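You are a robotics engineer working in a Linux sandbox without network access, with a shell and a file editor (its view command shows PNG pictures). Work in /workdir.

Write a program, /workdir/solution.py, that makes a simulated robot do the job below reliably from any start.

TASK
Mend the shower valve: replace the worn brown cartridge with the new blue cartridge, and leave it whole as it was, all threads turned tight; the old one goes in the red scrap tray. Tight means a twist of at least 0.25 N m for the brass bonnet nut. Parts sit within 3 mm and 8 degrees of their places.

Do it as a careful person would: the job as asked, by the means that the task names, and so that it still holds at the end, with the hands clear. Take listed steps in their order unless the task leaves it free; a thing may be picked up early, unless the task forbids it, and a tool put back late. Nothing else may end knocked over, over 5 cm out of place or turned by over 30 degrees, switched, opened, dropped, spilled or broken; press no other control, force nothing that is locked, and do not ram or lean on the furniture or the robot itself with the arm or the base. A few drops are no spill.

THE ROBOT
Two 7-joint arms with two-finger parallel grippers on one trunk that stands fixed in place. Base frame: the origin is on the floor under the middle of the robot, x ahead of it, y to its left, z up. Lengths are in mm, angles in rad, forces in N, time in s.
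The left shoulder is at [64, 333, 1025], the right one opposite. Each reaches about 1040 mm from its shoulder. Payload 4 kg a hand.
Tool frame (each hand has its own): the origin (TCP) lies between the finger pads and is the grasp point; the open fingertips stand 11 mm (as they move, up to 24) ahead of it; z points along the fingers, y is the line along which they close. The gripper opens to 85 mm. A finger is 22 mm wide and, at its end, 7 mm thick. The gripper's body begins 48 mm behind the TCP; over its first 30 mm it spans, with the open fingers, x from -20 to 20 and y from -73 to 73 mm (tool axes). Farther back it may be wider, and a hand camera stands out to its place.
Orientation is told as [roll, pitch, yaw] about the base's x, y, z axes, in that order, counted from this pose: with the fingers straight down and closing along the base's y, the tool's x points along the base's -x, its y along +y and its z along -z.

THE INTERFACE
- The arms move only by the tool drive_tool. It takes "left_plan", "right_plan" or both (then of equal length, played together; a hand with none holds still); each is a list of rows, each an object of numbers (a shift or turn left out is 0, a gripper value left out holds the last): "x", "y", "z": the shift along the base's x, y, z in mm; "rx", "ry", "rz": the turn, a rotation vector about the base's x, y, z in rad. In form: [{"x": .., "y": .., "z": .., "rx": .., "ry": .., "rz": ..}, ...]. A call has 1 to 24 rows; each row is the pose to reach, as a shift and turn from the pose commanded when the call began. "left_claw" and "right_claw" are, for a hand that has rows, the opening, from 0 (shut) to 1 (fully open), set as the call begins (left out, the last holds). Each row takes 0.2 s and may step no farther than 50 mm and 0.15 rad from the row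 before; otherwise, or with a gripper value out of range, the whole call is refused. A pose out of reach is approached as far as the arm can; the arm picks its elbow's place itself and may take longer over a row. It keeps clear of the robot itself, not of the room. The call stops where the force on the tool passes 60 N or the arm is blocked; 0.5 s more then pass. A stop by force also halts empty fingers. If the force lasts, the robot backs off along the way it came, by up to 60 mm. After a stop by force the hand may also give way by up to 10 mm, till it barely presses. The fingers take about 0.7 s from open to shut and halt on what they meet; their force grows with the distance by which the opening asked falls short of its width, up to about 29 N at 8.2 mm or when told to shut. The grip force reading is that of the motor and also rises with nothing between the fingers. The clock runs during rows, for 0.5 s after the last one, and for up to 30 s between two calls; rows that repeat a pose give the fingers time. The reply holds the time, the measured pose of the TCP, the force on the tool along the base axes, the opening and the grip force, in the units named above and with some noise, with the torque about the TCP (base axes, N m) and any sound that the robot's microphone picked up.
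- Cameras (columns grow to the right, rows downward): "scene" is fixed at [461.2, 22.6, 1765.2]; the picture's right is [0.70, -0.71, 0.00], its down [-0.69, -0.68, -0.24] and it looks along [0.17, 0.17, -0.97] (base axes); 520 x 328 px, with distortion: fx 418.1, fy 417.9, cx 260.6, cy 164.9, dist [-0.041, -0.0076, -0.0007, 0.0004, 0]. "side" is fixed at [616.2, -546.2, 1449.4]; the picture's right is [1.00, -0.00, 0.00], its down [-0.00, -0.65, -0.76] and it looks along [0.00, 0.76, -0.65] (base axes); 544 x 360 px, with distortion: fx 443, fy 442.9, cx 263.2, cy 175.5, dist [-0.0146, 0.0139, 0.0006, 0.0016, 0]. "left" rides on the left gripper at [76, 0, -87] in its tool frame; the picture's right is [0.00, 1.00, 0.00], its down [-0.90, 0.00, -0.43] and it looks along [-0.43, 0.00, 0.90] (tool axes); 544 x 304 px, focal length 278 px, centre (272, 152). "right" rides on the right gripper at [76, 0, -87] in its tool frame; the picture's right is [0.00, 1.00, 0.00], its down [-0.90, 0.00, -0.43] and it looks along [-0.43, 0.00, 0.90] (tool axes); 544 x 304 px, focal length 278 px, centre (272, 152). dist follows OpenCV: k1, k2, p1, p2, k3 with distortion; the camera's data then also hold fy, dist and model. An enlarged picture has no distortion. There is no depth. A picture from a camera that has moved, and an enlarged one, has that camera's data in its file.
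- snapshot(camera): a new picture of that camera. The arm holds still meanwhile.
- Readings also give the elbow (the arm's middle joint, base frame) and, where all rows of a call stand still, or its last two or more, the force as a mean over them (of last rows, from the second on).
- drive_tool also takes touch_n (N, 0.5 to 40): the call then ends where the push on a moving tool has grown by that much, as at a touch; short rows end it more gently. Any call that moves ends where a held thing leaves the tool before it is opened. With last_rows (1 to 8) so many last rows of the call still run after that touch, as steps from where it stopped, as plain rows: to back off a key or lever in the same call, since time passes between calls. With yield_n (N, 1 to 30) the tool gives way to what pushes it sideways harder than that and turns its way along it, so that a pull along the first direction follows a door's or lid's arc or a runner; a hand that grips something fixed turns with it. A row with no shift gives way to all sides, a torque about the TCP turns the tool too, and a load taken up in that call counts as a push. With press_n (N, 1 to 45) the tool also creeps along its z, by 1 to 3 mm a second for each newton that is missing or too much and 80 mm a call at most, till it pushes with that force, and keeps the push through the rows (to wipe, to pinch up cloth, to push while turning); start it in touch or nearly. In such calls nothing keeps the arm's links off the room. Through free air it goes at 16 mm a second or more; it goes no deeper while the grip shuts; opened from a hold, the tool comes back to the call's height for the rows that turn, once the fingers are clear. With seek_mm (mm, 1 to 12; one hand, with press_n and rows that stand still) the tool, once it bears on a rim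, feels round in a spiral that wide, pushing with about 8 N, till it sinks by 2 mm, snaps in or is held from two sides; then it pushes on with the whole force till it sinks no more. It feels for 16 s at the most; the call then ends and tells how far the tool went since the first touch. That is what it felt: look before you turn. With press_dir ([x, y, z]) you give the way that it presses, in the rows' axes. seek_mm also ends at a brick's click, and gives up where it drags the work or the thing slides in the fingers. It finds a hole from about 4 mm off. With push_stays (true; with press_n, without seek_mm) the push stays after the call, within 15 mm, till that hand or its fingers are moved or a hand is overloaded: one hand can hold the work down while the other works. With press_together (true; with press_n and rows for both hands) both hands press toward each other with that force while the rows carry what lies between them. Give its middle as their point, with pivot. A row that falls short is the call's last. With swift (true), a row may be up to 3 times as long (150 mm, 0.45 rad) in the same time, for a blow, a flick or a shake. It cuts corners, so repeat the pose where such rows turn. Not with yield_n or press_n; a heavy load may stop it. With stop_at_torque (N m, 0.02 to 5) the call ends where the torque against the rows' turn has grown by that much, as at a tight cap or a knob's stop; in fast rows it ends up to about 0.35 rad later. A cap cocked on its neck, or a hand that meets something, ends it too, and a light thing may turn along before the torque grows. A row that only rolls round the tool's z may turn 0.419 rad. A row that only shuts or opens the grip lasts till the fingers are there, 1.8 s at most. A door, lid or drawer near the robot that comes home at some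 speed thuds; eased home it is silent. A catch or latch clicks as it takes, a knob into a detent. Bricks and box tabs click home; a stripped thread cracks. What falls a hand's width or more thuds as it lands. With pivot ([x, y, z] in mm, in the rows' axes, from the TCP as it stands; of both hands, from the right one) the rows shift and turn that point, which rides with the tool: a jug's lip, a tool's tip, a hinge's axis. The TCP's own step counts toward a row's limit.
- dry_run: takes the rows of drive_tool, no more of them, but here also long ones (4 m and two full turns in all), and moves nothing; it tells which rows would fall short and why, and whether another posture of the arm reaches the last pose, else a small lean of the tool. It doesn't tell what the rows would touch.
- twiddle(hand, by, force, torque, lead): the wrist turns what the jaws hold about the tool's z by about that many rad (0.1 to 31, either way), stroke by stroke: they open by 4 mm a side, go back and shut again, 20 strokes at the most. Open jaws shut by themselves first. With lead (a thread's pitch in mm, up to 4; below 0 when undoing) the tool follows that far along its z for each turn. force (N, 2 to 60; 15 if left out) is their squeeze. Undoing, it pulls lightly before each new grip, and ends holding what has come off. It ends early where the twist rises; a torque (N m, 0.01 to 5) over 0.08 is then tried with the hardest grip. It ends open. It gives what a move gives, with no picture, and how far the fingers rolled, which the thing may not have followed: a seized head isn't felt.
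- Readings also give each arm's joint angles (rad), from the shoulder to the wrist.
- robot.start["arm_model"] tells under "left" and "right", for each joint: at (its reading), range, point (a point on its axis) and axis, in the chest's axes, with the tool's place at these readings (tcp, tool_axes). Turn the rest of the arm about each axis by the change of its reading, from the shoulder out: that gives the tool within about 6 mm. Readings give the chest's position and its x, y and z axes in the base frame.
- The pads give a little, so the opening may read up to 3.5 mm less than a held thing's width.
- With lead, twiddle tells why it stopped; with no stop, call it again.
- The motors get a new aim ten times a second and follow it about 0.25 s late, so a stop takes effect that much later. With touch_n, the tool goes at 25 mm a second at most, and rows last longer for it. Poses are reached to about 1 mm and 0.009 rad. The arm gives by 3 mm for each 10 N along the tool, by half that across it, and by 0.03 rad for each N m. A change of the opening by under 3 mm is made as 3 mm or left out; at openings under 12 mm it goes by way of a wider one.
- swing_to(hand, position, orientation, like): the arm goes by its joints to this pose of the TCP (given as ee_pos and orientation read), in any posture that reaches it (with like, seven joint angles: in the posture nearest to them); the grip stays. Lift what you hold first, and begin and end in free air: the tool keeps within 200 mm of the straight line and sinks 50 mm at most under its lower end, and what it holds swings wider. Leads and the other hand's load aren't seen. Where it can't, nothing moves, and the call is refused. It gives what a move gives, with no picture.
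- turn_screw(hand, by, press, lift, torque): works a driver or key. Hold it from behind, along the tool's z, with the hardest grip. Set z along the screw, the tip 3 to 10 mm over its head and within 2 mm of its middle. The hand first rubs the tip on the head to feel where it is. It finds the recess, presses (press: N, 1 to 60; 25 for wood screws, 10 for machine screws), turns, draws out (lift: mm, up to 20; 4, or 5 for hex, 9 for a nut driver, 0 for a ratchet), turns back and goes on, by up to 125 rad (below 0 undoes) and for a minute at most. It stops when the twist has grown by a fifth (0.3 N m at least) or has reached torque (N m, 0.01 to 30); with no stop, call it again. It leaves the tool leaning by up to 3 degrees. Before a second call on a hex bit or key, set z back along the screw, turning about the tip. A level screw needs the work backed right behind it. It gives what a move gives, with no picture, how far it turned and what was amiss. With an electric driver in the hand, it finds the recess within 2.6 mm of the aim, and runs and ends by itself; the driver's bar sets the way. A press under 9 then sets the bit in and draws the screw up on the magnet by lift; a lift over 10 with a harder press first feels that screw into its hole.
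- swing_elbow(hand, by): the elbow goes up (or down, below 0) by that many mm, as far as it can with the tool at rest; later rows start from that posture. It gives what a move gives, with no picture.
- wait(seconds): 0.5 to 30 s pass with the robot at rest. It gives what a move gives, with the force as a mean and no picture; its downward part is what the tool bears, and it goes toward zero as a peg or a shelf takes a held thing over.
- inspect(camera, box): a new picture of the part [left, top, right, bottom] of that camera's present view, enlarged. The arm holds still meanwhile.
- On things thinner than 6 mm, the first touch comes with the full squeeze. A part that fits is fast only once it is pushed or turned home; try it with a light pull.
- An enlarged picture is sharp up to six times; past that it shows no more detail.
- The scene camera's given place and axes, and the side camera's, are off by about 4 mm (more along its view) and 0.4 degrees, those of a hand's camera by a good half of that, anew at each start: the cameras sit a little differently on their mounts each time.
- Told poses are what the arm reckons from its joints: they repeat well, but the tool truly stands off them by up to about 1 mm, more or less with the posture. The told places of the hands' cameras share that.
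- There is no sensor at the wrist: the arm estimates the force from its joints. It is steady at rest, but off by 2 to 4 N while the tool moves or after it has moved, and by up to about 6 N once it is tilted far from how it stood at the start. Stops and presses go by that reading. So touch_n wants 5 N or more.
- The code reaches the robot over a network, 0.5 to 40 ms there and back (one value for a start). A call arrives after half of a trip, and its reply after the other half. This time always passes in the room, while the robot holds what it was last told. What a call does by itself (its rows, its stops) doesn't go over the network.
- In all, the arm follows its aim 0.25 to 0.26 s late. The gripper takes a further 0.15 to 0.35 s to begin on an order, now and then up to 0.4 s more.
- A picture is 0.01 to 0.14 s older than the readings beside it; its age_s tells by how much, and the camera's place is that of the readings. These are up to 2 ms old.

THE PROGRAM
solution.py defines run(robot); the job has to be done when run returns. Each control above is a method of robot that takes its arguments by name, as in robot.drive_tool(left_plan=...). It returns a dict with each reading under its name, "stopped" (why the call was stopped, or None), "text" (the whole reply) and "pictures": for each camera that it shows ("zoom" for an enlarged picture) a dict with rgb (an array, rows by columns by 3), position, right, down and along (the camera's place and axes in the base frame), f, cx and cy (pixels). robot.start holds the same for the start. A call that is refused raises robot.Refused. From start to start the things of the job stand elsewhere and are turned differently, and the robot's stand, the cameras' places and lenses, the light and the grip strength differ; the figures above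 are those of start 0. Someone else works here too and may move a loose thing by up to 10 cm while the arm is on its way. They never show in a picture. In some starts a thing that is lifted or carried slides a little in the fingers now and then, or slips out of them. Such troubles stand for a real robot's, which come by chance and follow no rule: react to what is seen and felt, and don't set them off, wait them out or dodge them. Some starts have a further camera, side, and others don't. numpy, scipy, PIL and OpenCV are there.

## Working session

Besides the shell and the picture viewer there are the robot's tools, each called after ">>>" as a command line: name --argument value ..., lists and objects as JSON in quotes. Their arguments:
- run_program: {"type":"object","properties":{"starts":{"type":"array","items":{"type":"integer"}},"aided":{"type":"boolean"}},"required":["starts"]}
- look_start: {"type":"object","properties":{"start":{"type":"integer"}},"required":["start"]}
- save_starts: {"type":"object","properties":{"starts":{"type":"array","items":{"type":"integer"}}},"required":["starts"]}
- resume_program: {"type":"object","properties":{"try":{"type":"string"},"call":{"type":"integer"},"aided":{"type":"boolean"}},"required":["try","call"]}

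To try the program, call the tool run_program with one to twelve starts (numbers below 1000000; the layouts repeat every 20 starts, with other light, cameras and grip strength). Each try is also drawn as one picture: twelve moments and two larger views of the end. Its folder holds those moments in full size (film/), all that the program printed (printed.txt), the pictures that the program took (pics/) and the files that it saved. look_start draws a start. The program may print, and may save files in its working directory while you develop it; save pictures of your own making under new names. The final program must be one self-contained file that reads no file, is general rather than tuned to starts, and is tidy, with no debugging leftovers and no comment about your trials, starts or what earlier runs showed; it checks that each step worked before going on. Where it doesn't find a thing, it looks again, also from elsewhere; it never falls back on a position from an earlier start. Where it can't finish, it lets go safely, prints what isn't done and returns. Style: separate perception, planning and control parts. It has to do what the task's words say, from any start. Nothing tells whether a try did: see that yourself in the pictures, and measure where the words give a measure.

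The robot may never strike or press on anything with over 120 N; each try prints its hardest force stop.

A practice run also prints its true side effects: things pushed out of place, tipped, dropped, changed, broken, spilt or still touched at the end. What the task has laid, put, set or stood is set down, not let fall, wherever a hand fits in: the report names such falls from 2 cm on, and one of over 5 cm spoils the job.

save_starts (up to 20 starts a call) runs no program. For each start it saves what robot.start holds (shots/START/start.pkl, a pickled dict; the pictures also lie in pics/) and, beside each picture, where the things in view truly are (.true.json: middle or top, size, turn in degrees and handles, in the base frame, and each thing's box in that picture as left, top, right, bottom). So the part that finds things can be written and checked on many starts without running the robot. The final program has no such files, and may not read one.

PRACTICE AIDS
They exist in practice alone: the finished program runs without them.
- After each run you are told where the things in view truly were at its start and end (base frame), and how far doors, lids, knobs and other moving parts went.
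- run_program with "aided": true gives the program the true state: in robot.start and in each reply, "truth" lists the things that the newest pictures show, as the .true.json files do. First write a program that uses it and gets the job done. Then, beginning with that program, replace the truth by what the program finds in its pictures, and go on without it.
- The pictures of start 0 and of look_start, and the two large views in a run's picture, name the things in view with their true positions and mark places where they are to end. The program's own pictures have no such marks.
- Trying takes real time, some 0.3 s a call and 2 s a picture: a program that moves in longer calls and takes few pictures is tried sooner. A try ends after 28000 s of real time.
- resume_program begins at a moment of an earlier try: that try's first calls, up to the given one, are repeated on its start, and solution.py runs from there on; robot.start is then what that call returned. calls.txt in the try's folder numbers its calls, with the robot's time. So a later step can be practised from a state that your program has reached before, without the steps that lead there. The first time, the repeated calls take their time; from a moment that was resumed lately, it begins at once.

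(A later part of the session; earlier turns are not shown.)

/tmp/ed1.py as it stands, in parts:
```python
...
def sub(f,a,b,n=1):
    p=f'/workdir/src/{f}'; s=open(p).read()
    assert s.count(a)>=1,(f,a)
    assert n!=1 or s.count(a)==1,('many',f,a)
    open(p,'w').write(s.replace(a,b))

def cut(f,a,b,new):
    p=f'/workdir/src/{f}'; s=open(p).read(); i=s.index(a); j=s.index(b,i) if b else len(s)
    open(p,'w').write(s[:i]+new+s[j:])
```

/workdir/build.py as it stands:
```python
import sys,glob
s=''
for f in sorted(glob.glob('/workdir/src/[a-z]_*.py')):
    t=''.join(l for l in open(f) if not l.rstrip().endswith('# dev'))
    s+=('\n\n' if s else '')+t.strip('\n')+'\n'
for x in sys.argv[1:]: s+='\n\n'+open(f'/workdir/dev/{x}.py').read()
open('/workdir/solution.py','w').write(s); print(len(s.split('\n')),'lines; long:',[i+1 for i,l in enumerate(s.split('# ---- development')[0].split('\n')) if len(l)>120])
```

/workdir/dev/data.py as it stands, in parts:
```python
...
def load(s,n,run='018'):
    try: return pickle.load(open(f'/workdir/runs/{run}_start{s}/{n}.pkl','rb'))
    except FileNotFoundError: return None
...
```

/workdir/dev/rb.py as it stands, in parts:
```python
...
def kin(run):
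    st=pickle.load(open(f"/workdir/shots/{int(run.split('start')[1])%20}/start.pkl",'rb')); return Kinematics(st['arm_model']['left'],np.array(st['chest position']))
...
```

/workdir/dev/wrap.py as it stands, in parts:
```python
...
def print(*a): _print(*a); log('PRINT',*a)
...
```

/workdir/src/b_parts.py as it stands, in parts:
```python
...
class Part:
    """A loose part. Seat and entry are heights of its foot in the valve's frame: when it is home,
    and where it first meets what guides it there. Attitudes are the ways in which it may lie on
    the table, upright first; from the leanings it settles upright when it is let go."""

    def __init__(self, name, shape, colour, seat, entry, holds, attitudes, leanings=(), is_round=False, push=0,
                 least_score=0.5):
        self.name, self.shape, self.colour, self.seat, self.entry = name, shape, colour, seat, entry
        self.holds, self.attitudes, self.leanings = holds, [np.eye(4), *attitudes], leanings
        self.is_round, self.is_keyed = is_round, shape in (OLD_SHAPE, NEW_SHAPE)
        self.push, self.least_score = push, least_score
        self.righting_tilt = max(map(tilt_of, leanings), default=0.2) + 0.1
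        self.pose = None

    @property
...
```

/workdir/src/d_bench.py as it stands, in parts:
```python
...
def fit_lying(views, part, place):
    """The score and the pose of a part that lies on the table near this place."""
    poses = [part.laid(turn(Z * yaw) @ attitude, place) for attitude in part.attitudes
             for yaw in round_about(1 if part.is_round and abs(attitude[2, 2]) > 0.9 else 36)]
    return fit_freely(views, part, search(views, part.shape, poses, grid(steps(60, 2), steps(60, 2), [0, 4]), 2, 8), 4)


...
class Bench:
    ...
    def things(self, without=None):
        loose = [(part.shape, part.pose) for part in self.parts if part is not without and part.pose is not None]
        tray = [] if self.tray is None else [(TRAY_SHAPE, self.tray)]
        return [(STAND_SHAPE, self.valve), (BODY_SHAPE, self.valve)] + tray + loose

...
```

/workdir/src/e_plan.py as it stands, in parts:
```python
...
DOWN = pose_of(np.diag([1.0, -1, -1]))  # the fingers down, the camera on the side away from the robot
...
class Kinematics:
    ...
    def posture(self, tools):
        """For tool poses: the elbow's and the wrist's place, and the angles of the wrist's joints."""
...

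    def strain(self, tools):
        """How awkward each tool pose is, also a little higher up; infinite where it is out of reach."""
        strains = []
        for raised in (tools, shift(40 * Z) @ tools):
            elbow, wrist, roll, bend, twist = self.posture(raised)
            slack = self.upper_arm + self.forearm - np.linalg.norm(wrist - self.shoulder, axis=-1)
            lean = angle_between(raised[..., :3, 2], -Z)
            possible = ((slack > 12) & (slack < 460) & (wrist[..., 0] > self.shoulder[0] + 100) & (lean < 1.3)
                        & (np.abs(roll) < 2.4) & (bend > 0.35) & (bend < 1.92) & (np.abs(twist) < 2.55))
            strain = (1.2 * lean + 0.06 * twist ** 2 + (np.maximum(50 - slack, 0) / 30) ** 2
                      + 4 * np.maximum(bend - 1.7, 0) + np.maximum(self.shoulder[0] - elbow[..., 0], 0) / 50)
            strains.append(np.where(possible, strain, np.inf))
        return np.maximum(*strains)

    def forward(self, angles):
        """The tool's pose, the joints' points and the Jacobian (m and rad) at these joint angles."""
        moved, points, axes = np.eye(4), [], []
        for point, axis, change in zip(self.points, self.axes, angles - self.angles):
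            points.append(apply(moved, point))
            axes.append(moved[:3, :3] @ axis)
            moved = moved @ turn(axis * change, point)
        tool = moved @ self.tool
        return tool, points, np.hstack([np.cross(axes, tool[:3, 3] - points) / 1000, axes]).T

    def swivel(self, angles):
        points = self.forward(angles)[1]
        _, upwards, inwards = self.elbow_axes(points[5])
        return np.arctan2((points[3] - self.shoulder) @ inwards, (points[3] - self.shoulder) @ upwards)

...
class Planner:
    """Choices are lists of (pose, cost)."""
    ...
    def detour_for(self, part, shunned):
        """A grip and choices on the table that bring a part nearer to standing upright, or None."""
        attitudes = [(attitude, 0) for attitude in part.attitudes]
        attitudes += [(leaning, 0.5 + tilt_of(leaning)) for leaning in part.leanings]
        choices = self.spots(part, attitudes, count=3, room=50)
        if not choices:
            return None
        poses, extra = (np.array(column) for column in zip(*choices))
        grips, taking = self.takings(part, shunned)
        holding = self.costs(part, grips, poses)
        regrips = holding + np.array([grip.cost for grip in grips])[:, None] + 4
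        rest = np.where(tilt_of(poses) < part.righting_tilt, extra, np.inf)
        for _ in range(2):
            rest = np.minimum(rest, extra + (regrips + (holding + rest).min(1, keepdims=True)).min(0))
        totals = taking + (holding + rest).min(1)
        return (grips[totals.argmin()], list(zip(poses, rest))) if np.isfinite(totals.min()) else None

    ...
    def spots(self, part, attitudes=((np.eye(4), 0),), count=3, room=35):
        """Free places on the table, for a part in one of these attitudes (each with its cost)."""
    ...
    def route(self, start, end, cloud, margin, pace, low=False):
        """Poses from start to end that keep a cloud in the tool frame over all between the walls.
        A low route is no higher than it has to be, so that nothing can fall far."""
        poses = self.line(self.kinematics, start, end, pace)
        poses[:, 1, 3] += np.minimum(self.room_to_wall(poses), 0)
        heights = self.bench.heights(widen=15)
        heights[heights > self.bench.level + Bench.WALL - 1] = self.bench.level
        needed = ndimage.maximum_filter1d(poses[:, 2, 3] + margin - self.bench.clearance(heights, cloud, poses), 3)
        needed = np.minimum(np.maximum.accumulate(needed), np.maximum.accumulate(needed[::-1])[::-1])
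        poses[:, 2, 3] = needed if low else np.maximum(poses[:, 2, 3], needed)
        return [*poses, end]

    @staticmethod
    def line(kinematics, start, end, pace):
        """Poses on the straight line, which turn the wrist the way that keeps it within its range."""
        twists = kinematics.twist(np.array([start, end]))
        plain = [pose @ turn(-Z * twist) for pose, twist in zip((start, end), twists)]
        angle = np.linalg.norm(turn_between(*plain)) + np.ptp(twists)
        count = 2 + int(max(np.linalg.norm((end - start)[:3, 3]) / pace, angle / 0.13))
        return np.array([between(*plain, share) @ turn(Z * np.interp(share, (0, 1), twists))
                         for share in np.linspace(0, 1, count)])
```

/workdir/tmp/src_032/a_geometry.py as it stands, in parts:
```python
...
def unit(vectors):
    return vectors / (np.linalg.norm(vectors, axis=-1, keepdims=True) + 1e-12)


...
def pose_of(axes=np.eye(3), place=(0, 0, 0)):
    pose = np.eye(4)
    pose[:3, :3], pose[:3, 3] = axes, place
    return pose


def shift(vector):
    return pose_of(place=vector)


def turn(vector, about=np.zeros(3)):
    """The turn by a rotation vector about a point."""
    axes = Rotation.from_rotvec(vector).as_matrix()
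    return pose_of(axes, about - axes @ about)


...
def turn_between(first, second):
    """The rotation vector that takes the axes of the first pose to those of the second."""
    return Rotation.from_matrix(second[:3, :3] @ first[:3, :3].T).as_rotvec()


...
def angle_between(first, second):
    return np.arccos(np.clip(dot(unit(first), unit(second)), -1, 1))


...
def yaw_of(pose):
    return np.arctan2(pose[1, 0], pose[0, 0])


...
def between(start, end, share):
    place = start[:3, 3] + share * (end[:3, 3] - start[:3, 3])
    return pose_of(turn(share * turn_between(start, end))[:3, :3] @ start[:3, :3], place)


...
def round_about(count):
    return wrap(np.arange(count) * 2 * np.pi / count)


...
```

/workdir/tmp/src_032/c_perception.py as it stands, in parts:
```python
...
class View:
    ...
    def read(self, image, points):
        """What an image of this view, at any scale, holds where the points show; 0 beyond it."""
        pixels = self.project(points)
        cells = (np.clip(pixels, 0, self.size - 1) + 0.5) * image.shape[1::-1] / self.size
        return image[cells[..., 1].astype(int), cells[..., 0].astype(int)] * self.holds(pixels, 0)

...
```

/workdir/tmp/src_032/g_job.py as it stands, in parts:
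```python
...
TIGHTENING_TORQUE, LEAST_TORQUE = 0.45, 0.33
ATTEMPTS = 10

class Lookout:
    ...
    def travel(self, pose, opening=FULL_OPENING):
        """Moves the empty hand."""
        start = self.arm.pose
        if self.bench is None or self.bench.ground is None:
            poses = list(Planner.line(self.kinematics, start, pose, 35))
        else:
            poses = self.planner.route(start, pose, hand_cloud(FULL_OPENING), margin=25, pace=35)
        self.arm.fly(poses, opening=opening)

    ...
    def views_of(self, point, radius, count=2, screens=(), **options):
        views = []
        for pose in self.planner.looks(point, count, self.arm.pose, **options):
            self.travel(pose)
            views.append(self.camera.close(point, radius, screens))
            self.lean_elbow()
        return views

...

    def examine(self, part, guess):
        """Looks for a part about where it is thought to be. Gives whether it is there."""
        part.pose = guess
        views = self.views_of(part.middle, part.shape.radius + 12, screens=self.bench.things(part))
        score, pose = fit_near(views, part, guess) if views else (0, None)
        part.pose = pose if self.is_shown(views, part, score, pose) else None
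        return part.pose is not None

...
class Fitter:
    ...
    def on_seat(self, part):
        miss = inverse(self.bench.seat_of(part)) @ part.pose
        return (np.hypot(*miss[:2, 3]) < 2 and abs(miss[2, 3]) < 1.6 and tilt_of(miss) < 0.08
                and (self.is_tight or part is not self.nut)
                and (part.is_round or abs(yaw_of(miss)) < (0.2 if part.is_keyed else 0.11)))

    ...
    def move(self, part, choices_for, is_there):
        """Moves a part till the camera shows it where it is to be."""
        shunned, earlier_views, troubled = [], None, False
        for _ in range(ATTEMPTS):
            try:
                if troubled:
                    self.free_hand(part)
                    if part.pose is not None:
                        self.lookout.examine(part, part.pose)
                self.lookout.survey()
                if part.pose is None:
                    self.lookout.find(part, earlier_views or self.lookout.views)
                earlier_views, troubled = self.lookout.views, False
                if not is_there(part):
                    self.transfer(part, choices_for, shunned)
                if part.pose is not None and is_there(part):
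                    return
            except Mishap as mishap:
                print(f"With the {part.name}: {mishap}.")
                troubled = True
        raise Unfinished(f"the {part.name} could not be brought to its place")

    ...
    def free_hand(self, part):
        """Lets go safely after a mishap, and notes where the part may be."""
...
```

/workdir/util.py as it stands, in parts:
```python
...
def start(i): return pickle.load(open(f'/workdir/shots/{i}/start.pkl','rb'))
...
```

```bash
cd /workdir/dev && cat > t_sw.py <<'E'
from rb import *
import re
for run,lo,hi in (('031_start26',448,463),('031_start25',218,231),('031_start26',688,703)):
    K=kin(run); print(run)
    for l in open(f'/workdir/runs/{run}/log.txt'):
        m=re.match(r'\s+c(\d+) t\d+ (\S+(?: \S+ \S+x\d+)?).*-> \[(.*?)\] \[(.*?)\].* q \[(.*?)\]',l)
        if m and lo<=int(m[1])<=hi:
            q=np.array(m[5].split(),float); T=pose_of(Rotation.from_euler('xyz',np.array(m[4].split(),float)).as_matrix()@np.diag([-1,1,-1]),np.array(m[3].split(),float))
            e,w,roll,bend,tw=K.posture(T)
            print(m[1],m[2][:28].ljust(28),T[:3,3].round(),T[:3,2],'q',q,'sw %.2f'%K.swivel(q),'elbow',K.forward(q)[1][3].round(),'model',e.round(),'roll %.1f bend %.1f tw %.1f'%(roll,bend,tw))
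E
python3 t_sw.py; python3 -c "
import pickle; print(pickle.load(open('/workdir/shots/0/start.pkl','rb'))['arm_model']['left']['range'])"; grep -l swing_elbow -r /workdir/runs/*/calls.txt | head
```

```text
031_start26
449 [-9.7 3.9 -9.2]x20           [477. 386. 794.] [ 0.43 -0.39 -0.81] q [ 0.1  0.9  1.   2.3 -1.6  1.4 -0.6] sw 0.71 elbow [ 392.  305. 1282.] model [ 381.  324. 1299.] roll -1.6 bend 1.2 tw -0.6
450 [-3.0 3.9 -3.9]x7            [474. 390. 790.] [ 0.61 -0.37 -0.7 ] q [-0.   1.   0.9  2.4 -1.9  1.5 -0.2] sw 0.70 elbow [ 417.  338. 1248.] model [ 404.  371. 1267.] roll -1.9 bend 1.4 tw -0.2
452 [8.2 -5.3 9.7]x20            [482. 385. 800.] [ 0.08 -0.19 -0.98] q [ 0.5  1.   1.2  2.  -1.2  1.2 -1.3] sw 0.91 elbow [ 378.  167. 1247.] model [ 348.  242. 1319.] roll -1.1 bend 1.0 tw -1.4
453 [2.4 -1.8 3.1]x8             [485. 383. 803.] [-0.   -0.02 -1.  ] q [ 0.6  1.   1.3  1.9 -1.1  1.2 -1.5] sw 0.98 elbow [ 361.  136. 1247.] model [ 334.  207. 1318.] roll -0.8 bend 0.9 tw -1.7
455 [-8.4 4.2 -10.2]x20          [476. 387. 792.] [ 0.46 -0.4  -0.8 ] q [ 0.1  0.9  1.   2.3 -1.7  1.4 -0.5] sw 0.71 elbow [ 392.  305. 1282.] model [ 385.  334. 1293.] roll -1.7 bend 1.2 tw -0.5
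456 [-1.4 2.9 -1.9]x6            [475. 390. 790.] [ 0.61 -0.37 -0.7 ] q [-0.   1.   0.9  2.4 -1.9  1.5 -0.2] sw 0.70 elbow [ 417.  338. 1248.] model [ 404.  370. 1267.] roll -1.9 bend 1.4 tw -0.2
458 [16.9 -10.3 -21.4]x6         [492. 380. 769.] [ 0.61 -0.37 -0.7 ] q [ 0.   1.1  0.9  2.4 -2.   1.5 -0.3] sw 0.76 elbow [ 437.  338. 1211.] model [ 420.  361. 1243.] roll -2.0 bend 1.4 tw -0.2
459 [0.0 0.0 0.0]x1              [492. 380. 769.] [ 0.61 -0.37 -0.7 ] q [ 0.   1.1  0.9  2.4 -2.   1.5 -0.3] sw 0.76 elbow [ 437.  338. 1211.] model [ 420.  361. 1243.] roll -2.0 bend 1.4 tw -0.2
460 [0.0 0.0 13.4]x4             [492. 380. 782.] [ 0.61 -0.37 -0.7 ] q [ 0.   1.   0.9  2.4 -1.9  1.5 -0.3] sw 0.70 elbow [ 417.  338. 1248.] model [ 412.  354. 1257.] roll -1.9 bend 1.4 tw -0.2
462 [48.9 -137.6 87.2]x20        [495. 371. 785.] [ 0.61 -0.37 -0.7 ] q [-0.6  0.8 -0.   2.4 -2.1  0.8  0.1] sw -0.02 elbow [ 306.  505. 1318.] model [ 411.  343. 1260.] roll -2.0 bend 1.4 tw -0.2
463 [-1.4 4.1 -2.4]x3            [493. 375. 782.] [ 0.61 -0.37 -0.7 ] q [-0.6  0.8 -0.   2.4 -2.   0.8  0.1] sw -0.02 elbow [ 306.  505. 1318.] model [ 412.  349. 1257.] roll -2.0 bend 1.4 tw -0.2
031_start25
218 [-9.0 33.1 0.3]x14           [462. -13. 878.] [ 0.01 -0.   -1.  ] q [ 1.3  0.9  1.1  1.5 -0.9  1.3 -1.1] sw 0.81 elbow [ 158.   12. 1282.] model [ 180.   52. 1317.] roll -0.6 bend 1.1 tw -1.3
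220 [-3.7 -7.1 -34.4]x3          [459. -20. 843.] [ 0.  0. -1.] q [ 1.3  1.   1.1  1.5 -0.9  1.2 -1.1] sw 0.87 elbow [ 164.  -12. 1247.] model [ 188.   39. 1300.] roll -0.7 bend 1.1 tw -1.3
222 [-29.2 24.0 -9.7]x11         [429.   4. 833.] [ 0.36 -0.31 -0.88] q [ 1.5  0.8  1.2  2.2 -1.7  0.7 -1.3] sw 0.76 elbow [  91.   26. 1314.] model [ 111.   55. 1338.] roll -1.7 bend 0.6 tw -1.2
224 [5.5 20.7 -28.1]x16          [435.  25. 805.] [ 0.34 -0.7  -0.63] q [ 1.   1.1  0.9  2.4 -2.2  1.5 -0.5] sw 0.76 elbow [ 271.   17. 1211.] model [ 292.   66. 1259.] roll -2.2 bend 1.4 tw -0.4
226 [18.2 -37.1 -33.5]x9         [452. -13. 772.] [ 0.35 -0.7  -0.62] q [ 1.   1.1  0.9  2.3 -2.3  1.5 -0.5] sw 0.76 elbow [ 271.   17. 1211.] model [ 288.   36. 1223.] roll -2.4 bend 1.4 tw -0.4
227 [0.0 0.0 0.0]x1              [452. -13. 772.] [ 0.36 -0.7  -0.62] q [ 1.   1.1  0.9  2.3 -2.3  1.5 -0.5] sw 0.76 elbow [ 271.   17. 1211.] model [ 286.   34. 1223.] roll -2.4 bend 1.4 tw -0.4
228 [0.0 0.0 14.1]x4             [453. -13. 786.] [ 0.35 -0.7  -0.62] q [ 1.   1.1  0.9  2.3 -2.3  1.5 -0.6] sw 0.76 elbow [ 271.   17. 1211.] model [ 279.   40. 1238.] roll -2.3 bend 1.3 tw -0.4
230 [17.0 -0.1 18.0]x20          [463. -13. 804.] [ 0.79 -0.47 -0.39] q [ 1.8  1.8  1.3  2.5 -3.1  1.3 -2.7] sw 1.55 elbow [-23. -70. 923.] model [ 140.  -57. 1165.] roll 2.9 bend 1.4 tw -1.8
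231 [0.0 0.0 -98.9]x20           [463. -13. 804.] [ 0.79 -0.47 -0.39] q [ 1.8  1.7  1.3  2.5 -3.1  1.3 -2.7] sw 1.46 elbow [-25. -78. 965.] model [ 141.  -57. 1164.] roll 2.9 bend 1.4 tw -1.8
031_start26
688 [0.0 0.0 46.2]x11            [628. 148. 822.] [ 0.13 -0.07 -0.99] q [ 0.8  1.   1.1  1.5 -1.1  1.1 -2.2] sw 0.87 elbow [ 315.   80. 1247.] model [ 317.  117. 1278.] roll -0.8 bend 1.0 tw -2.4
690 [-47.6 -55.2 11.4]x20        [580.  93. 833.] [ 0.8  -0.27 -0.54] q [ 1.1  1.   0.9  2.3 -2.9  1.  -1.9] sw 0.70 elbow [ 229.   16. 1248.] model [ 233.   31. 1259.] roll -3.0 bend 1.0 tw -1.8
691 [-20.3 -24.5 -37.4]x10       [561.  69. 797.] [ 0.92  0.09 -0.38] q [ 1.7  1.6  1.2  2.1 -3.1  0.3 -3.1] sw 1.31 elbow [  15.  -88. 1006.] model [ 131.  -50. 1179.] roll 2.2 bend 0.7 tw -1.7
693 [-1.3 -0.6 -6.1]x2           [561.  69. 798.] [ 0.92  0.09 -0.38] q [ 1.7  1.6  1.2  2.1 -3.1  0.3 -3.1] sw 1.31 elbow [  15.  -88. 1006.] model [ 131.  -50. 1179.] roll 2.2 bend 0.7 tw -1.7
694 [0.0 0.0 -12.0]x4            [562.  69. 788.] [ 0.92  0.09 -0.39] q [ 1.7  1.6  1.2  2.1 -3.1  0.3 -3.1] sw 1.31 elbow [  15.  -88. 1006.] model [ 136.  -52. 1173.] roll 2.2 bend 0.7 tw -1.7
695 [0.0 0.0 -12.0]x7            [562.  69. 788.] [ 0.92  0.09 -0.39] q [ 1.7  1.6  1.2  2.1 -3.1  0.3 -3.1] sw 1.31 elbow [  15.  -88. 1006.] model [ 136.  -52. 1173.] roll 2.2 bend 0.7 tw -1.7
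696 [0.0 0.0 7.8]x3              [562.  69. 796.] [ 0.92  0.09 -0.39] q [ 1.7  1.6  1.2  2.1 -3.1  0.3 -3. ] sw 1.31 elbow [  15.  -88. 1006.] model [ 133.  -49. 1180.] roll 2.2 bend 0.7 tw -1.7
697 [-1.9 -0.3 0.0]x2            [561.  68. 795.] [ 0.92  0.09 -0.39] q [ 1.7  1.6  1.2  2.1 -3.1  0.3 -3. ] sw 1.31 elbow [  15.  -88. 1006.] model [ 132.  -50. 1179.] roll 2.2 bend 0.7 tw -1.7
699 [0.0 0.0 -98.9]x20           [561.  68. 781.] [ 0.91  0.09 -0.4 ] q [ 1.7  1.6  1.2  2.1 -3.1  0.3 -3.1] sw 1.31 elbow [  15.  -88. 1006.] model [ 136.  -53. 1169.] roll 2.2 bend 0.7 tw -1.7
700 [0.0 0.0 0.0]x1              [562.  68. 780.] [ 0.9   0.1  -0.41] q [ 1.7  1.6  1.2  2.1 -3.1  0.3 -3. ] sw 1.31 elbow [  15.  -88. 1006.] model [ 137.  -52. 1173.] roll 2.2 bend 0.7 tw -1.7
701 [-35.6 -3.9 16.1]x5          [529.  64. 796.] [ 0.9   0.1  -0.41] q [ 1.8  1.5  1.2  2.2 -3.1  0.3 -3. ] sw 1.25 elbow [ -26.  -81. 1049.] model [  99.  -51. 1187.] roll 2.1 bend 0.6 tw -1.7
702 [35.9 6.5 27.8]x20           [528.  64. 837.] [ 0.91  0.1  -0.41] q [ 1.8  1.4  1.2  2.2 -3.1  0.3 -2.9] sw 1.18 elbow [ -25.  -77. 1090.] model [  86.  -35. 1224.] roll 2.1 bend 0.6 tw -1.6
703 [0.0 0.0 0.0]x1              [528.  65. 837.] [ 0.91  0.1  -0.41] q [ 1.8  1.4  1.2  2.2 -3.1  0.3 -2.9] sw 1.18 elbow [ -25.  -77. 1090.] model [  86.  -35. 1224.] roll 2.1 bend 0.6 tw -1.6
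[[-3.05433, 3.05433], [-2.19911, 2.19911], [-3.05433, 3.05433], [0.03491, 2.53073], [-3.05433, 3.05433], [-2.04204, 2.04204], [-3.05433, 3.05433]]
/workdir/runs/009_start0/calls.txt
/workdir/runs/013_start1/calls.txt
```

```bash
cd /workdir && cat > /tmp/e35.py <<'E'
exec(open('/tmp/ed1.py').read())
cut('e_plan.py','\n    @staticmethod\n    def line(','','')
sub('e_plan.py','poses = self.line(self.kinematics, start, end, pace)','poses = self.kinematics.path(start, end, pace)')
sub('g_job.py','poses = list(Planner.line(self.kinematics, start, pose, 35))','poses = list(self.kinematics.path(start, pose, 35))')
sub('e_plan.py','''    def strain(self, tools):
        """How awkward''','''    def slack(self, wrist):
        """How much farther the arm can stretch."""
        return self.upper_arm + self.forearm - np.linalg.norm(wrist - self.shoulder, axis=-1)

    def strain(self, tools):
        """How awkward''')
sub('e_plan.py','''            slack = self.upper_arm + self.forearm - np.linalg.norm(wrist - self.shoulder, axis=-1)
            lean = angle_between(raised[..., :3, 2], -Z)
            possible = ((slack > 12) & (slack < 460)''','''            slack, lean = self.slack(wrist), angle_between(raised[..., :3, 2], -Z)
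            possible = ((slack > 12) & (slack < 450)''')
sub('e_plan.py','''    def forward(self, angles):''','''    def line(self, start, end, pace):
        """Poses on the straight line, which turn the wrist the way that keeps it within its range."""
        twists = self.twist(np.array([start, end]))
        plain = [pose @ turn(-Z * twist) for pose, twist in zip((start, end), twists)]
        angle = np.linalg.norm(turn_between(*plain)) + np.ptp(twists)
        count = 2 + int(max(np.linalg.norm((end - start)[:3, 3]) / pace, angle / 0.13))
        return np.array([between(*plain, share) @ turn(Z * np.interp(share, (0, 1), twists))
                         for share in np.linspace(0, 1, count)])

    def path(self, start, end, pace):
        """Poses on the straight line, by way of pointing down if a joint would else meet its stop."""
        poses = self.line(start, end, pace)
        _, wrist, roll, _, twist = self.posture(poses)
        if np.abs(roll).max() < 2.6 and self.slack(wrist).max() < 455:
            return poses
        middle = shift((start + end)[:3, 3] / 2) @ DOWN
        middle = middle @ turn(Z * (twist[[0, -1]].mean() - self.twist(middle)))
        return np.concatenate([self.line(start, middle, pace), self.line(middle, end, pace)[1:]])

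    def forward(self, angles):''')
sub('e_plan.py','choices = self.spots(part, attitudes, count=3, room=50)','choices = self.spots(part, attitudes, count=5, room=50)')
# round parts keep the heading in which they were left
sub('b_parts.py','        self.pose = None\n','        self.pose, self.heading = None, 0.0\n')
sub('b_parts.py','''from the leanings it settles upright when it is let go."""''','''from the leanings it settles upright when it is let go. No picture
    tells how a round part is turned, so its heading is kept from where it was left."""''')
sub('d_bench.py','''             for yaw in round_about(1 if part.is_round and abs(attitude[2, 2]) > 0.9 else 36)]''',
'''             for yaw in ([part.heading] if part.is_round and abs(attitude[2, 2]) > 0.9 else round_about(36))]''')
sub('g_job.py','''    def examine(self, part, guess):''','''    def examine(self, part, guess, count=2):''')
sub('g_job.py','''        part.pose = guess
        views = self.views_of(part.middle, part.shape.radius + 12, screens=self.bench.things(part))''','''        part.pose, part.heading = guess, yaw_of(guess)
        views = self.views_of(part.middle, part.shape.radius + 12, count, self.bench.things(part))''')
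sub('g_job.py','''        for _ in range(ATTEMPTS):
            try:
                if troubled:
                    self.free_hand(part)
                    if part.pose is not None:
                        self.lookout.examine(part, part.pose)
''','''        for attempt in range(ATTEMPTS):
            try:
                if troubled:
                    self.free_hand(part)
                if attempt and part.pose is not None:
                    self.lookout.examine(part, part.pose, count=3)
''')
sub('g_job.py','ATTEMPTS = 10','ATTEMPTS = 14')
sub('g_job.py','np.hypot(*miss[:2, 3]) < 2 and abs(miss[2, 3]) < 1.6','np.hypot(*miss[:2, 3]) < 2.3 and abs(miss[2, 3]) < 2.3')
E
python3 /tmp/e35.py && python3 build.py && tail -15 src/e_plan.py && cd dev && cat > t_path.py <<'E'
from rb import *
K=kin('031_start26'); rng=np.random.default_rng(0)
def rnd(p):
    while True:
        T=shift(p)@turn(unit(np.r_[rng.normal(size=2),0])*rng.uniform(0,1.3))@turn(Z*rng.uniform(0,7))@DOWN
        if np.isfinite(K.strain(T)): return T
bad=np.zeros((2,4)); N=1500; via=0
for i in range(N):
    p=np.r_[rng.uniform(400,750),rng.uniform(-100,400),800]; a=rnd(p); b=rnd(p+np.r_[rng.uniform(-1,1,2)*(40,100),0])
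    via+=len(K.line(a,b,20))!=len(K.path(a,b,20))
    for k,f in enumerate((K.line,K.path)):
        P=f(a,b,20); e,w,roll,bend,tw=K.posture(P)
        bad[k]+=[np.abs(roll).max()>2.9,K.slack(w).max()>475,bend.min()<.12,bend.max()>2.0]
print(via/N,bad/N)
E
python3 t_path.py
```

```text
1723 lines; long: []
            chosen.append(tools[best])
            novelty, twist = np.minimum(novelty, angle_between(sights, sights[best])), twists[best]
        return chosen[:1] + sorted(chosen[1:], key=self.kinematics.twist)

    def route(self, start, end, cloud, margin, pace, low=False):
        """Poses from start to end that keep a cloud in the tool frame over all between the walls.
        A low route is no higher than it has to be, so that nothing can fall far."""
        poses = self.kinematics.path(start, end, pace)
        poses[:, 1, 3] += np.minimum(self.room_to_wall(poses), 0)
        heights = self.bench.heights(widen=15)
        heights[heights > self.bench.level + Bench.WALL - 1] = self.bench.level
        needed = ndimage.maximum_filter1d(poses[:, 2, 3] + margin - self.bench.clearance(heights, cloud, poses), 3)
        needed = np.minimum(np.maximum.accumulate(needed), np.maximum.accumulate(needed[::-1])[::-1])
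        poses[:, 2, 3] = needed if low else np.maximum(poses[:, 2, 3], needed)
        return [*poses, end]
0.03 [[0.03 0.01 0.   0.01]
 [0.01 0.01 0.   0.  ]]
```

```bash
cd /workdir && python3 build.py wrap drop
```

```text
1822 lines; long: []
```

>>> run_program --starts '[25,26,30,33,23,27,31,34]' --aided true

```text
start 25: the program ran to its end; ended at 870 s after 433 calls; force stops 0; side effects: shower worn was dropped, not set down; picture: runs/033_start25/film.png
truly, at the start (base frame, mm): new blue cartridge middle [664.0, 235.0, 783.0], turned 142.0 degrees; chrome sleeve middle [545.0, 160.0, 833.0], turned -90.0 degrees; round trim plate middle [545.0, 160.0, 824.0], turned -90.0 degrees; lever handle middle [515.0, 160.0, 872.0], turned -90.0 degrees; shower scrap top [593.0, -83.0, 744.0], turned -113.0 degrees; red scrap tray middle [593.0, -83.0, 754.0], turned -113.0 degrees; yellow patch cord middle [435.0, -311.0, 743.0]; red patch cord middle [530.0, -311.0, 743.0]
truly, at the end (base frame, mm): new blue cartridge middle [664.0, 235.0, 783.0], turned 142.0 degrees; chrome sleeve middle [487.0, -10.0, 763.0], turned -151.0 degrees; round trim plate middle [590.0, 331.0, 750.0], turned -68.0 degrees; lever handle middle [678.0, 57.0, 755.0], turned 63.0 degrees; brass bonnet nut middle [702.0, 387.0, 754.0], turned 1.0 degrees; worn brown cartridge middle [770.0, -98.0, 751.0], turned -62.0 degrees; shower scrap top [592.0, -86.0, 744.0], turned -114.0 degrees; valve leaflet middle [864.0, 141.0, 873.0], turned -76.0 degrees; yellow plug middle [411.0, -433.0, 746.0], turned -180.0 degrees; red scrap tray middle [592.0, -86.0, 754.0], turned -114.0 degrees; yellow plug middle [459.0, -433.0, 746.0], turned 180.0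 degrees; yellow patch cord middle [435.0, -311.0, 743.0]
With the handle: dropped.
With the trim plate: dropped.
With the sleeve: dropped.
With the old cartridge: dropped.
With the old cartridge: it is no longer where it was.
Stopped: the old cartridge was not found. Not done: put the old cartridge in the tray; fit the new cartridge; fit the bonnet nut; fit the sleeve; fit the trim plate; fit the handle.

start 26: the program ran to its end; ended at 1676 s after 818 calls; force stops 0; side effects: none; picture: runs/033_start26/film.png
truly, at the start (base frame, mm): new blue cartridge middle [504.0, 342.0, 783.0], turned -63.0 degrees; chrome sleeve middle [445.0, 210.0, 833.0], turned -90.0 degrees; round trim plate middle [445.0, 210.0, 824.0], turned -90.0 degrees; lever handle middle [415.0, 210.0, 872.0], turned -90.0 degrees; shower scrap top [467.0, -33.0, 744.0], turned -72.0 degrees; red scrap tray middle [467.0, -33.0, 754.0], turned -72.0 degrees
truly, at the end (base frame, mm): new blue cartridge middle [443.0, 210.0, 837.0], turned -90.0 degrees; chrome sleeve middle [445.0, 210.0, 833.0], turned -106.0 degrees; round trim plate middle [445.0, 211.0, 824.0], turned -90.0 degrees; lever handle middle [416.0, 210.0, 872.0], turned -90.0 degrees; worn brown cartridge middle [473.0, -23.0, 787.0], turned 150.0 degrees; shower scrap top [468.0, -43.0, 744.0], turned -76.0 degrees; red scrap tray middle [468.0, -43.0, 754.0], turned -76.0 degrees; valve leaflet middle [743.0, 213.0, 873.0], turned -73.0 degrees; yellow plug middle [311.0, -383.0, 746.0], turned -180.0 degrees; yellow plug middle [359.0, -383.0, 746.0], turned 180.0 degrees; red plug middle [406.0, -383.0, 746.0], turned -180.0 degrees; red plug middle [454.0, -383.0, 746.0], turned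 180.0 degrees; yellow patch cord middle [335.0, -261.0, 743.0]
With the sleeve: dropped.
With the bonnet nut: dropped.
With the old cartridge: dropped.
With the new cartridge: dropped.
With the new cartridge: the camera does not show how it lies in the hand.
With the new cartridge: the camera does not show how it lies in the hand.
With the new cartridge: the fingers did not close on it as they should.
With the sleeve: the part slipped out of the fingers.
With the handle: it is no longer where it was.
The valve is mended.

start 30: the program ran to its end; ended at 1027 s after 510 calls; force stops 0; side effects: none; picture: runs/033_start30/film.png
truly, at the start (base frame, mm): new blue cartridge middle [438.0, 102.0, 783.0], turned -58.0 degrees; chrome sleeve middle [545.0, 110.0, 833.0], turned -90.0 degrees; round trim plate middle [545.0, 110.0, 824.0], turned -90.0 degrees; lever handle middle [515.0, 110.0, 872.0], turned -90.0 degrees; shower scrap top [576.0, -128.0, 744.0], turned -102.0 degrees; red scrap tray middle [576.0, -128.0, 754.0], turned -102.0 degrees
truly, at the end (base frame, mm): new blue cartridge middle [543.0, 110.0, 837.0], turned -90.0 degrees; chrome sleeve middle [545.0, 110.0, 833.0], turned -20.0 degrees; round trim plate middle [546.0, 110.0, 824.0], turned -90.0 degrees; lever handle middle [515.0, 110.0, 872.0], turned -90.0 degrees; worn brown cartridge middle [576.0, -132.0, 787.0], turned -120.0 degrees; shower scrap top [574.0, -130.0, 744.0], turned -104.0 degrees; red scrap tray middle [574.0, -130.0, 754.0], turned -104.0 degrees; valve leaflet middle [853.0, 6.0, 873.0], turned -79.0 degrees; yellow plug middle [411.0, -483.0, 746.0], turned -180.0 degrees; yellow patch cord middle [435.0, -361.0, 743.0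]; yellow plug middle [459.0, -483.0, 746.0], turned 180.0 degrees
With the handle: dropped.
With the sleeve: dropped.
With the bonnet nut: dropped.
With the old cartridge: dropped.
The valve is mended.

start 33: the program ran to its end; ended at 791 s after 349 calls; force stops 0; side effects: none; picture: runs/033_start33/film.png
truly, at the start (base frame, mm): new blue cartridge middle [591.0, 295.0, 783.0], turned -83.0 degrees; chrome sleeve middle [545.0, 110.0, 833.0], turned -90.0 degrees; round trim plate middle [545.0, 110.0, 824.0], turned -90.0 degrees; lever handle middle [515.0, 110.0, 872.0], turned -90.0 degrees; shower scrap top [632.0, -112.0, 744.0], turned -106.0 degrees; red scrap tray middle [632.0, -112.0, 754.0], turned -106.0 degrees
truly, at the end (base frame, mm): new blue cartridge middle [591.0, 295.0, 783.0], turned -83.0 degrees; chrome sleeve middle [545.0, 109.0, 833.0], turned -88.0 degrees; round trim plate middle [545.0, 109.0, 824.0], turned -87.0 degrees; lever handle middle [477.0, 347.0, 755.0], turned 89.0 degrees; worn brown cartridge middle [543.0, 110.0, 837.0], turned -90.0 degrees; shower scrap top [632.0, -112.0, 744.0], turned -106.0 degrees; yellow plug middle [411.0, -483.0, 746.0], turned -180.0 degrees; yellow patch cord middle [435.0, -361.0, 743.0]; valve leaflet middle [839.0, 133.0, 873.0], turned -83.0 degrees; yellow plug middle [459.0, -483.0, 746.0], turned 180.0 degrees
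With the handle: dropped.
Stopped: the handle could not be brought to its place. Not done: take off the handle; take off the trim plate; take off the sleeve; take off the bonnet nut; put the old cartridge in the tray; fit the new cartridge; fit the bonnet nut; fit the sleeve; fit the trim plate; fit the handle.

start 23: the program ran to its end; ended at 837 s after 373 calls; force stops 0; side effects: none; picture: runs/033_start23/film.png
truly, at the start (base frame, mm): new blue cartridge middle [640.0, 257.0, 783.0], turned 35.0 degrees; chrome sleeve middle [545.0, 110.0, 833.0], turned -90.0 degrees; round trim plate middle [545.0, 110.0, 824.0], turned -90.0 degrees; lever handle middle [515.0, 110.0, 872.0], turned -90.0 degrees; shower scrap top [586.0, -139.0, 744.0], turned -100.0 degrees; red scrap tray middle [586.0, -139.0, 754.0], turned -100.0 degrees; yellow patch cord middle [435.0, -361.0, 743.0]
truly, at the end (base frame, mm): new blue cartridge middle [640.0, 257.0, 783.0], turned 35.0 degrees; chrome sleeve middle [545.0, 109.0, 833.0], turned -89.0 degrees; round trim plate middle [546.0, 109.0, 824.0], turned -88.0 degrees; lever handle middle [450.0, -68.0, 755.0], turned 119.0 degrees; worn brown cartridge middle [543.0, 110.0, 837.0], turned -90.0 degrees; shower scrap top [586.0, -139.0, 744.0], turned -100.0 degrees; red scrap tray middle [586.0, -139.0, 754.0], turned -100.0 degrees; yellow patch cord middle [435.0, -361.0, 743.0]; red patch cord middle [530.0, -361.0, 743.0]; valve leaflet middle [812.0, 97.0, 873.0], turned -83.0 degrees; yellow plug middle [411.0, -483.0, 746.0], turned -180.0 degrees; yellow plug middle [459.0, -483.0, 746.0], turned 180.0 degrees; red plug middle [506.0, -483.0, 746.0], turned -180.0 degrees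; red plug middle [554.0, -483.0, 746.0], turned 180.0 degrees
With the handle: dropped.
With the handle: it is no longer where it was.
With the handle: the hand did not get through (it fell short).
With the handle: the hand did not get through (it fell short).
With the handle: the hand did not get through (it fell short).
With the handle: the hand did not get through (it fell short).
With the handle: the hand did not get through (it fell short).
Stopped: the handle could not be brought to its place. Not done: take off the handle; take off the trim plate; take off the sleeve; take off the bonnet nut; put the old cartridge in the tray; fit the new cartridge; fit the bonnet nut; fit the sleeve; fit the trim plate; fit the handle.

start 27: the program ran to its end; ended at 1056 s after 572 calls; force stops 0; side effects: none; picture: runs/033_start27/film.png
truly, at the start (base frame, mm): new blue cartridge middle [707.0, 416.0, 783.0], turned -127.0 degrees; chrome sleeve middle [645.0, 210.0, 833.0], turned -90.0 degrees; round trim plate middle [645.0, 210.0, 824.0], turned -90.0 degrees; lever handle middle [615.0, 210.0, 872.0], turned -90.0 degrees; shower scrap top [664.0, -19.0, 744.0], turned -121.0 degrees
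truly, at the end (base frame, mm): new blue cartridge middle [764.0, 485.0, 751.0], turned 121.0 degrees; chrome sleeve middle [717.0, 75.0, 763.0], turned 30.0 degrees; round trim plate middle [589.0, 415.0, 750.0], turned 106.0 degrees; lever handle middle [760.0, 351.0, 755.0], turned 10.0 degrees; brass bonnet nut middle [653.0, 327.0, 757.0], turned -173.0 degrees; worn brown cartridge middle [643.0, 210.0, 837.0], turned -90.0 degrees; shower scrap top [664.0, -19.0, 744.0], turned -121.0 degrees; red scrap tray middle [664.0, -19.0, 754.0], turned -121.0 degrees; valve leaflet middle [953.0, 89.0, 873.0], turned -70.0 degrees
With the trim plate: dropped.
With the sleeve: dropped.
With the sleeve: it lies too awkwardly in the hand.
With the bonnet nut: dropped.
Stopped: the bonnet nut could not be brought to its place. Not done: take off the bonnet nut; put the old cartridge in the tray; fit the new cartridge; fit the bonnet nut; fit the sleeve; fit the trim plate; fit the handle.

start 31: the program ran to its end; ended at 1045 s after 497 calls; force stops 0; side effects: none; picture: runs/033_start31/film.png
truly, at the start (base frame, mm): new blue cartridge middle [561.0, 297.0, 783.0], turned -128.0 degrees; chrome sleeve middle [545.0, 110.0, 833.0], turned -90.0 degrees; round trim plate middle [545.0, 110.0, 824.0], turned -90.0 degrees; lever handle middle [515.0, 110.0, 872.0], turned -90.0 degrees; shower scrap top [658.0, -75.0, 744.0], turned -115.0 degrees; red scrap tray middle [658.0, -75.0, 754.0], turned -115.0 degrees; yellow patch cord middle [435.0, -361.0, 743.0]; red patch cord middle [530.0, -361.0, 743.0]
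truly, at the end (base frame, mm): new blue cartridge middle [544.0, 110.0, 837.0], turned -91.0 degrees; chrome sleeve middle [546.0, 110.0, 833.0], turned -90.0 degrees; round trim plate middle [546.0, 109.0, 824.0], turned -89.0 degrees; lever handle middle [516.0, 110.0, 872.0], turned -90.0 degrees; worn brown cartridge middle [660.0, -77.0, 787.0], turned -121.0 degrees; shower scrap top [658.0, -75.0, 744.0], turned -115.0 degrees; red scrap tray middle [658.0, -75.0, 754.0], turned -115.0 degrees; valve leaflet middle [851.0, 85.0, 873.0], turned -89.0 degrees; yellow plug middle [411.0, -483.0, 746.0], turned -180.0 degrees; yellow patch cord middle [435.0, -361.0, 743.0]; yellow plug middle [459.0, -483.0, 746.0], turned 180.0 degrees
With the handle: dropped.
With the trim plate: dropped.
With the new cartridge: it is no longer where it was.
With the new cartridge: the fingers did not close on it as they should.
With the new cartridge: the fingers did not close on it as they should.
With the new cartridge: dropped.
With the new cartridge: the camera does not show how it lies in the hand.
The valve is mended.

start 34: the program ran to its end; ended at 1106 s after 555 calls; force stops 0; side effects: shower worn was dropped, not set down; picture: runs/033_start34/film.png
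truly, at the start (base frame, mm): new blue cartridge middle [729.0, 409.0, 783.0], turned 10.0 degrees; chrome sleeve middle [645.0, 160.0, 833.0], turned -90.0 degrees; round trim plate middle [645.0, 160.0, 824.0], turned -90.0 degrees; lever handle middle [615.0, 160.0, 872.0], turned -90.0 degrees; shower scrap top [636.0, -30.0, 744.0], turned -108.0 degrees
truly, at the end (base frame, mm): new blue cartridge middle [644.0, 160.0, 837.0], turned -91.0 degrees; chrome sleeve middle [646.0, 160.0, 833.0], turned -94.0 degrees; round trim plate middle [646.0, 160.0, 824.0], turned -120.0 degrees; lever handle middle [616.0, 160.0, 873.0], turned -90.0 degrees; worn brown cartridge middle [649.0, -38.0, 758.0], turned -178.0 degrees; shower scrap top [631.0, -43.0, 744.0], turned -104.0 degrees; red scrap tray middle [631.0, -43.0, 754.0], turned -104.0 degrees; valve leaflet middle [889.0, 92.0, 873.0], turned -94.0 degrees
With the trim plate: dropped.
With the sleeve: dropped.
With the old cartridge: dropped.
With the new cartridge: dropped.
The valve is mended.
```

```bash
cd /workdir && for s in 33 23; do echo "== $s"; grep -E "= (grip|detour|placing|fit_near|fit_slid|DROP)|PRINT|> drag" runs/033_start$s/log.txt | cut -c1-150 | head -34; done
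```

```text
== 33
  = fit_near new cartridge v[15, 16] s0.81 [593.0 295.9 738.6] yaw -171.8 tilt 0.3 | err [0.5 0.4 -1.4] yaw 1 T.tilt 0 1.1s
  = grip w32 z[0.00 0.00 -1.00] y[0.00 1.00 0.00] at[0 0 26] cost0.0 1.5s
  = fit_slid handle v[19] s0.84 [545.4 110.2 856.6] yaw -179.8 tilt 0.0 | err [1.4 0.1 -0.4] yaw 0 T.tilt 2 0.4s
  = placing ('[528 352 739]', -150, 0)
  = DROP at [543 158 940] 4 24
PRINT With the handle: dropped.
  = fit_near handle v[21, 22, 23] s0.06 [542.4 169.0 840.9] yaw -170.9 tilt 21.1 | err [126.1 -147.7 110.4] yaw -164 T.tilt 180 1.3s
  = fit_near handle v[28, 29] s0.82 [425.4 309.9 768.8] yaw 173.2 tilt 179.0 | err [1.8 0.6 -1.4] yaw -180 T.tilt 180 0.6s
  = grip None 0.0s
  = detour None 14.6s
> drag c82 t154 handle
  = fit_near handle v[30, 31] s0.82 [470.5 309.9 769.2] yaw 173.3 tilt 179.0 | err [0.9 1.5 -1.2] yaw -180 T.tilt 180 0.6s
  = fit_near handle v[32, 33, 34] s0.81 [470.5 309.6 769.2] yaw 173.4 tilt 178.9 | err [0.9 1.1 -1.2] yaw -180 T.tilt 180 0.9s
  = grip None 0.0s
  = detour None 14.5s
> drag c103 t203 handle
  = fit_near handle v[37, 38] s0.82 [503.7 341.5 768.7] yaw 173.7 tilt 178.7 | err [1.2 0.9 -1.9] yaw -179 T.tilt 180 0.6s
  = fit_near handle v[39, 40, 41] s0.81 [503.7 341.7 769.2] yaw 173.6 tilt 178.8 | err [1.1 1.1 -1.3] yaw -179 T.tilt 180 0.9s
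  = grip None 0.0s
  = detour None 13.2s
> drag c124 t252 handle
  = fit_near handle v[44, 45] s0.83 [506.3 298.0 769.2] yaw 174.2 tilt 179.2 | err [1.6 1.1 -1.1] yaw -180 T.tilt 180 0.6s
  = fit_near handle v[46, 47, 48] s0.79 [506.4 298.0 769.2] yaw 174.0 tilt 179.1 | err [1.6 1.2 -1.0] yaw 180 T.tilt 180 0.9s
  = grip None 0.0s
  = detour None 13.7s
> drag c145 t300 handle
  = fit_near handle v[51, 52] s0.17 [499.0 317.2 796.7] yaw 168.9 tilt 178.7 | err [-7.3 22.4 26.3] yaw 175 T.tilt 180 0.6s
  = fit_near handle v[57, 58] s0.80 [507.9 298.1 769.4] yaw 174.2 tilt 179.0 | err [1.3 1.2 -1.0] yaw -180 T.tilt 180 0.6s
  = grip None 0.0s
  = detour None 14.0s
> drag c165 t348 handle
  = fit_near handle v[59, 60] s0.21 [500.4 314.7 792.0] yaw 163.8 tilt 177.9 | err [-5.0 21.5 20.9] yaw 170 T.tilt 180 0.6s
  = fit_near handle v[65, 66] s0.82 [507.9 298.5 769.3] yaw 174.2 tilt 179.0 | err [1.2 0.6 -1.0] yaw -180 T.tilt 180 0.6s
  = grip None 0.0s
== 23
  = fit_near new cartridge v[15, 16] s0.74 [639.4 259.7 739.7] yaw -56.7 tilt 0.3 | err [0.5 1.4 -0.3] yaw -2 T.tilt 0 1.0s
  = grip w32 z[0.00 0.00 -1.00] y[0.00 1.00 0.00] at[0 0 26] cost0.0 1.5s
  = fit_slid handle v[19] s0.81 [545.0 111.2 857.6] yaw 179.7 tilt 0.0 | err [1.0 1.4 0.6] yaw -0 T.tilt 2 0.4s
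  = placing ('[486 -75 740]', 150, 0)
  = DROP at [524 47 904] 6 21
PRINT With the handle: dropped.
  = fit_near handle v[21, 22, 23] s0.02 [526.6 12.7 817.2] yaw 153.5 tilt 0.5 | err [114.5 59.7 77.0] yaw 131 T.tilt 180 1.4s
  = fit_near handle v[28, 29] s0.71 [413.2 -21.4 769.4] yaw -157.5 tilt 178.8 | err [0.7 1.6 -1.3] yaw 179 T.tilt 180 0.6s
  = grip None 0.0s
  = detour w32 z[-0.00 0.00 1.00] y[-0.00 -1.00 -0.00] at[0 0 4] cost0.0 15.7s
  = fit_slid handle v[30] s0.68 [413.0 -21.5 769.4] yaw -157.4 tilt 178.8 | err [0.5 1.5 -1.3] yaw 180 T.tilt 180 0.2s
  = placing ('[477 -52 770]', -150, 180)
  = fit_near handle v[33, 34] s0.84 [476.4 -51.7 769.2] yaw -150.7 tilt 178.4 | err [1.5 1.3 -1.6] yaw -180 T.tilt 180 0.6s
  = fit_near handle v[35, 36, 37] s0.79 [476.5 -52.0 769.1] yaw -150.7 tilt 178.9 | err [1.5 1.0 -1.5] yaw -180 T.tilt 180 0.9s
  = grip None 0.1s
  = detour w13 z[-0.87 0.00 0.50] y[-0.00 -1.00 -0.00] at[76 0 6] cost2.7 15.1s
  = fit_slid handle v[40] s0.04 [456.3 -39.5 769.1] yaw -144.9 tilt 178.9 | err [4.8 106.0 -1.5] yaw -178 T.tilt 180 0.2s
PRINT With the handle: it is no longer where it was.
  = fit_near handle v[45, 46] s0.74 [453.2 -144.9 770.2] yaw -146.6 tilt 179.3 | err [1.1 1.1 -0.1] yaw -180 T.tilt 180 0.6s
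  = grip None 0.1s
  = detour w13 z[-0.87 0.00 0.50] y[-0.00 -1.00 -0.00] at[76 0 6] cost2.7 15.1s
PRINT With the handle: the hand did not get through (it fell short).
  = fit_near handle v[47, 48, 49] s0.74 [453.1 -144.9 769.9] yaw -146.7 tilt 179.4 | err [1.0 1.1 -0.3] yaw -180 T.tilt 180 0.8s
  = grip None 0.1s
  = detour w13 z[-0.87 0.00 0.50] y[-0.00 -1.00 -0.00] at[76 0 6] cost2.7 15.6s
PRINT With the handle: the hand did not get through (it fell short).
  = fit_near handle v[52, 53, 54] s0.74 [453.2 -144.9 769.6] yaw -146.7 tilt 179.1 | err [1.1 1.1 -0.6] yaw -180 T.tilt 180 0.9s
  = grip None 0.1s
  = detour w13 z[-0.87 0.00 0.50] y[-0.00 -1.00 -0.00] at[76 0 6] cost2.7 15.3s
PRINT With the handle: the hand did not get through (it fell short).
  = fit_near handle v[57, 58, 59] s0.72 [453.0 -145.0 770.2] yaw -146.7 tilt 178.9 | err [1.1 1.1 -0.2] yaw -180 T.tilt 180 1.0s
  = grip None 0.2s
  = detour w13 z[-0.87 0.00 0.50] y[-0.00 -1.00 -0.00] at[76 0 6] cost2.7 16.2s
PRINT With the handle: the hand did not get through (it fell short).
```

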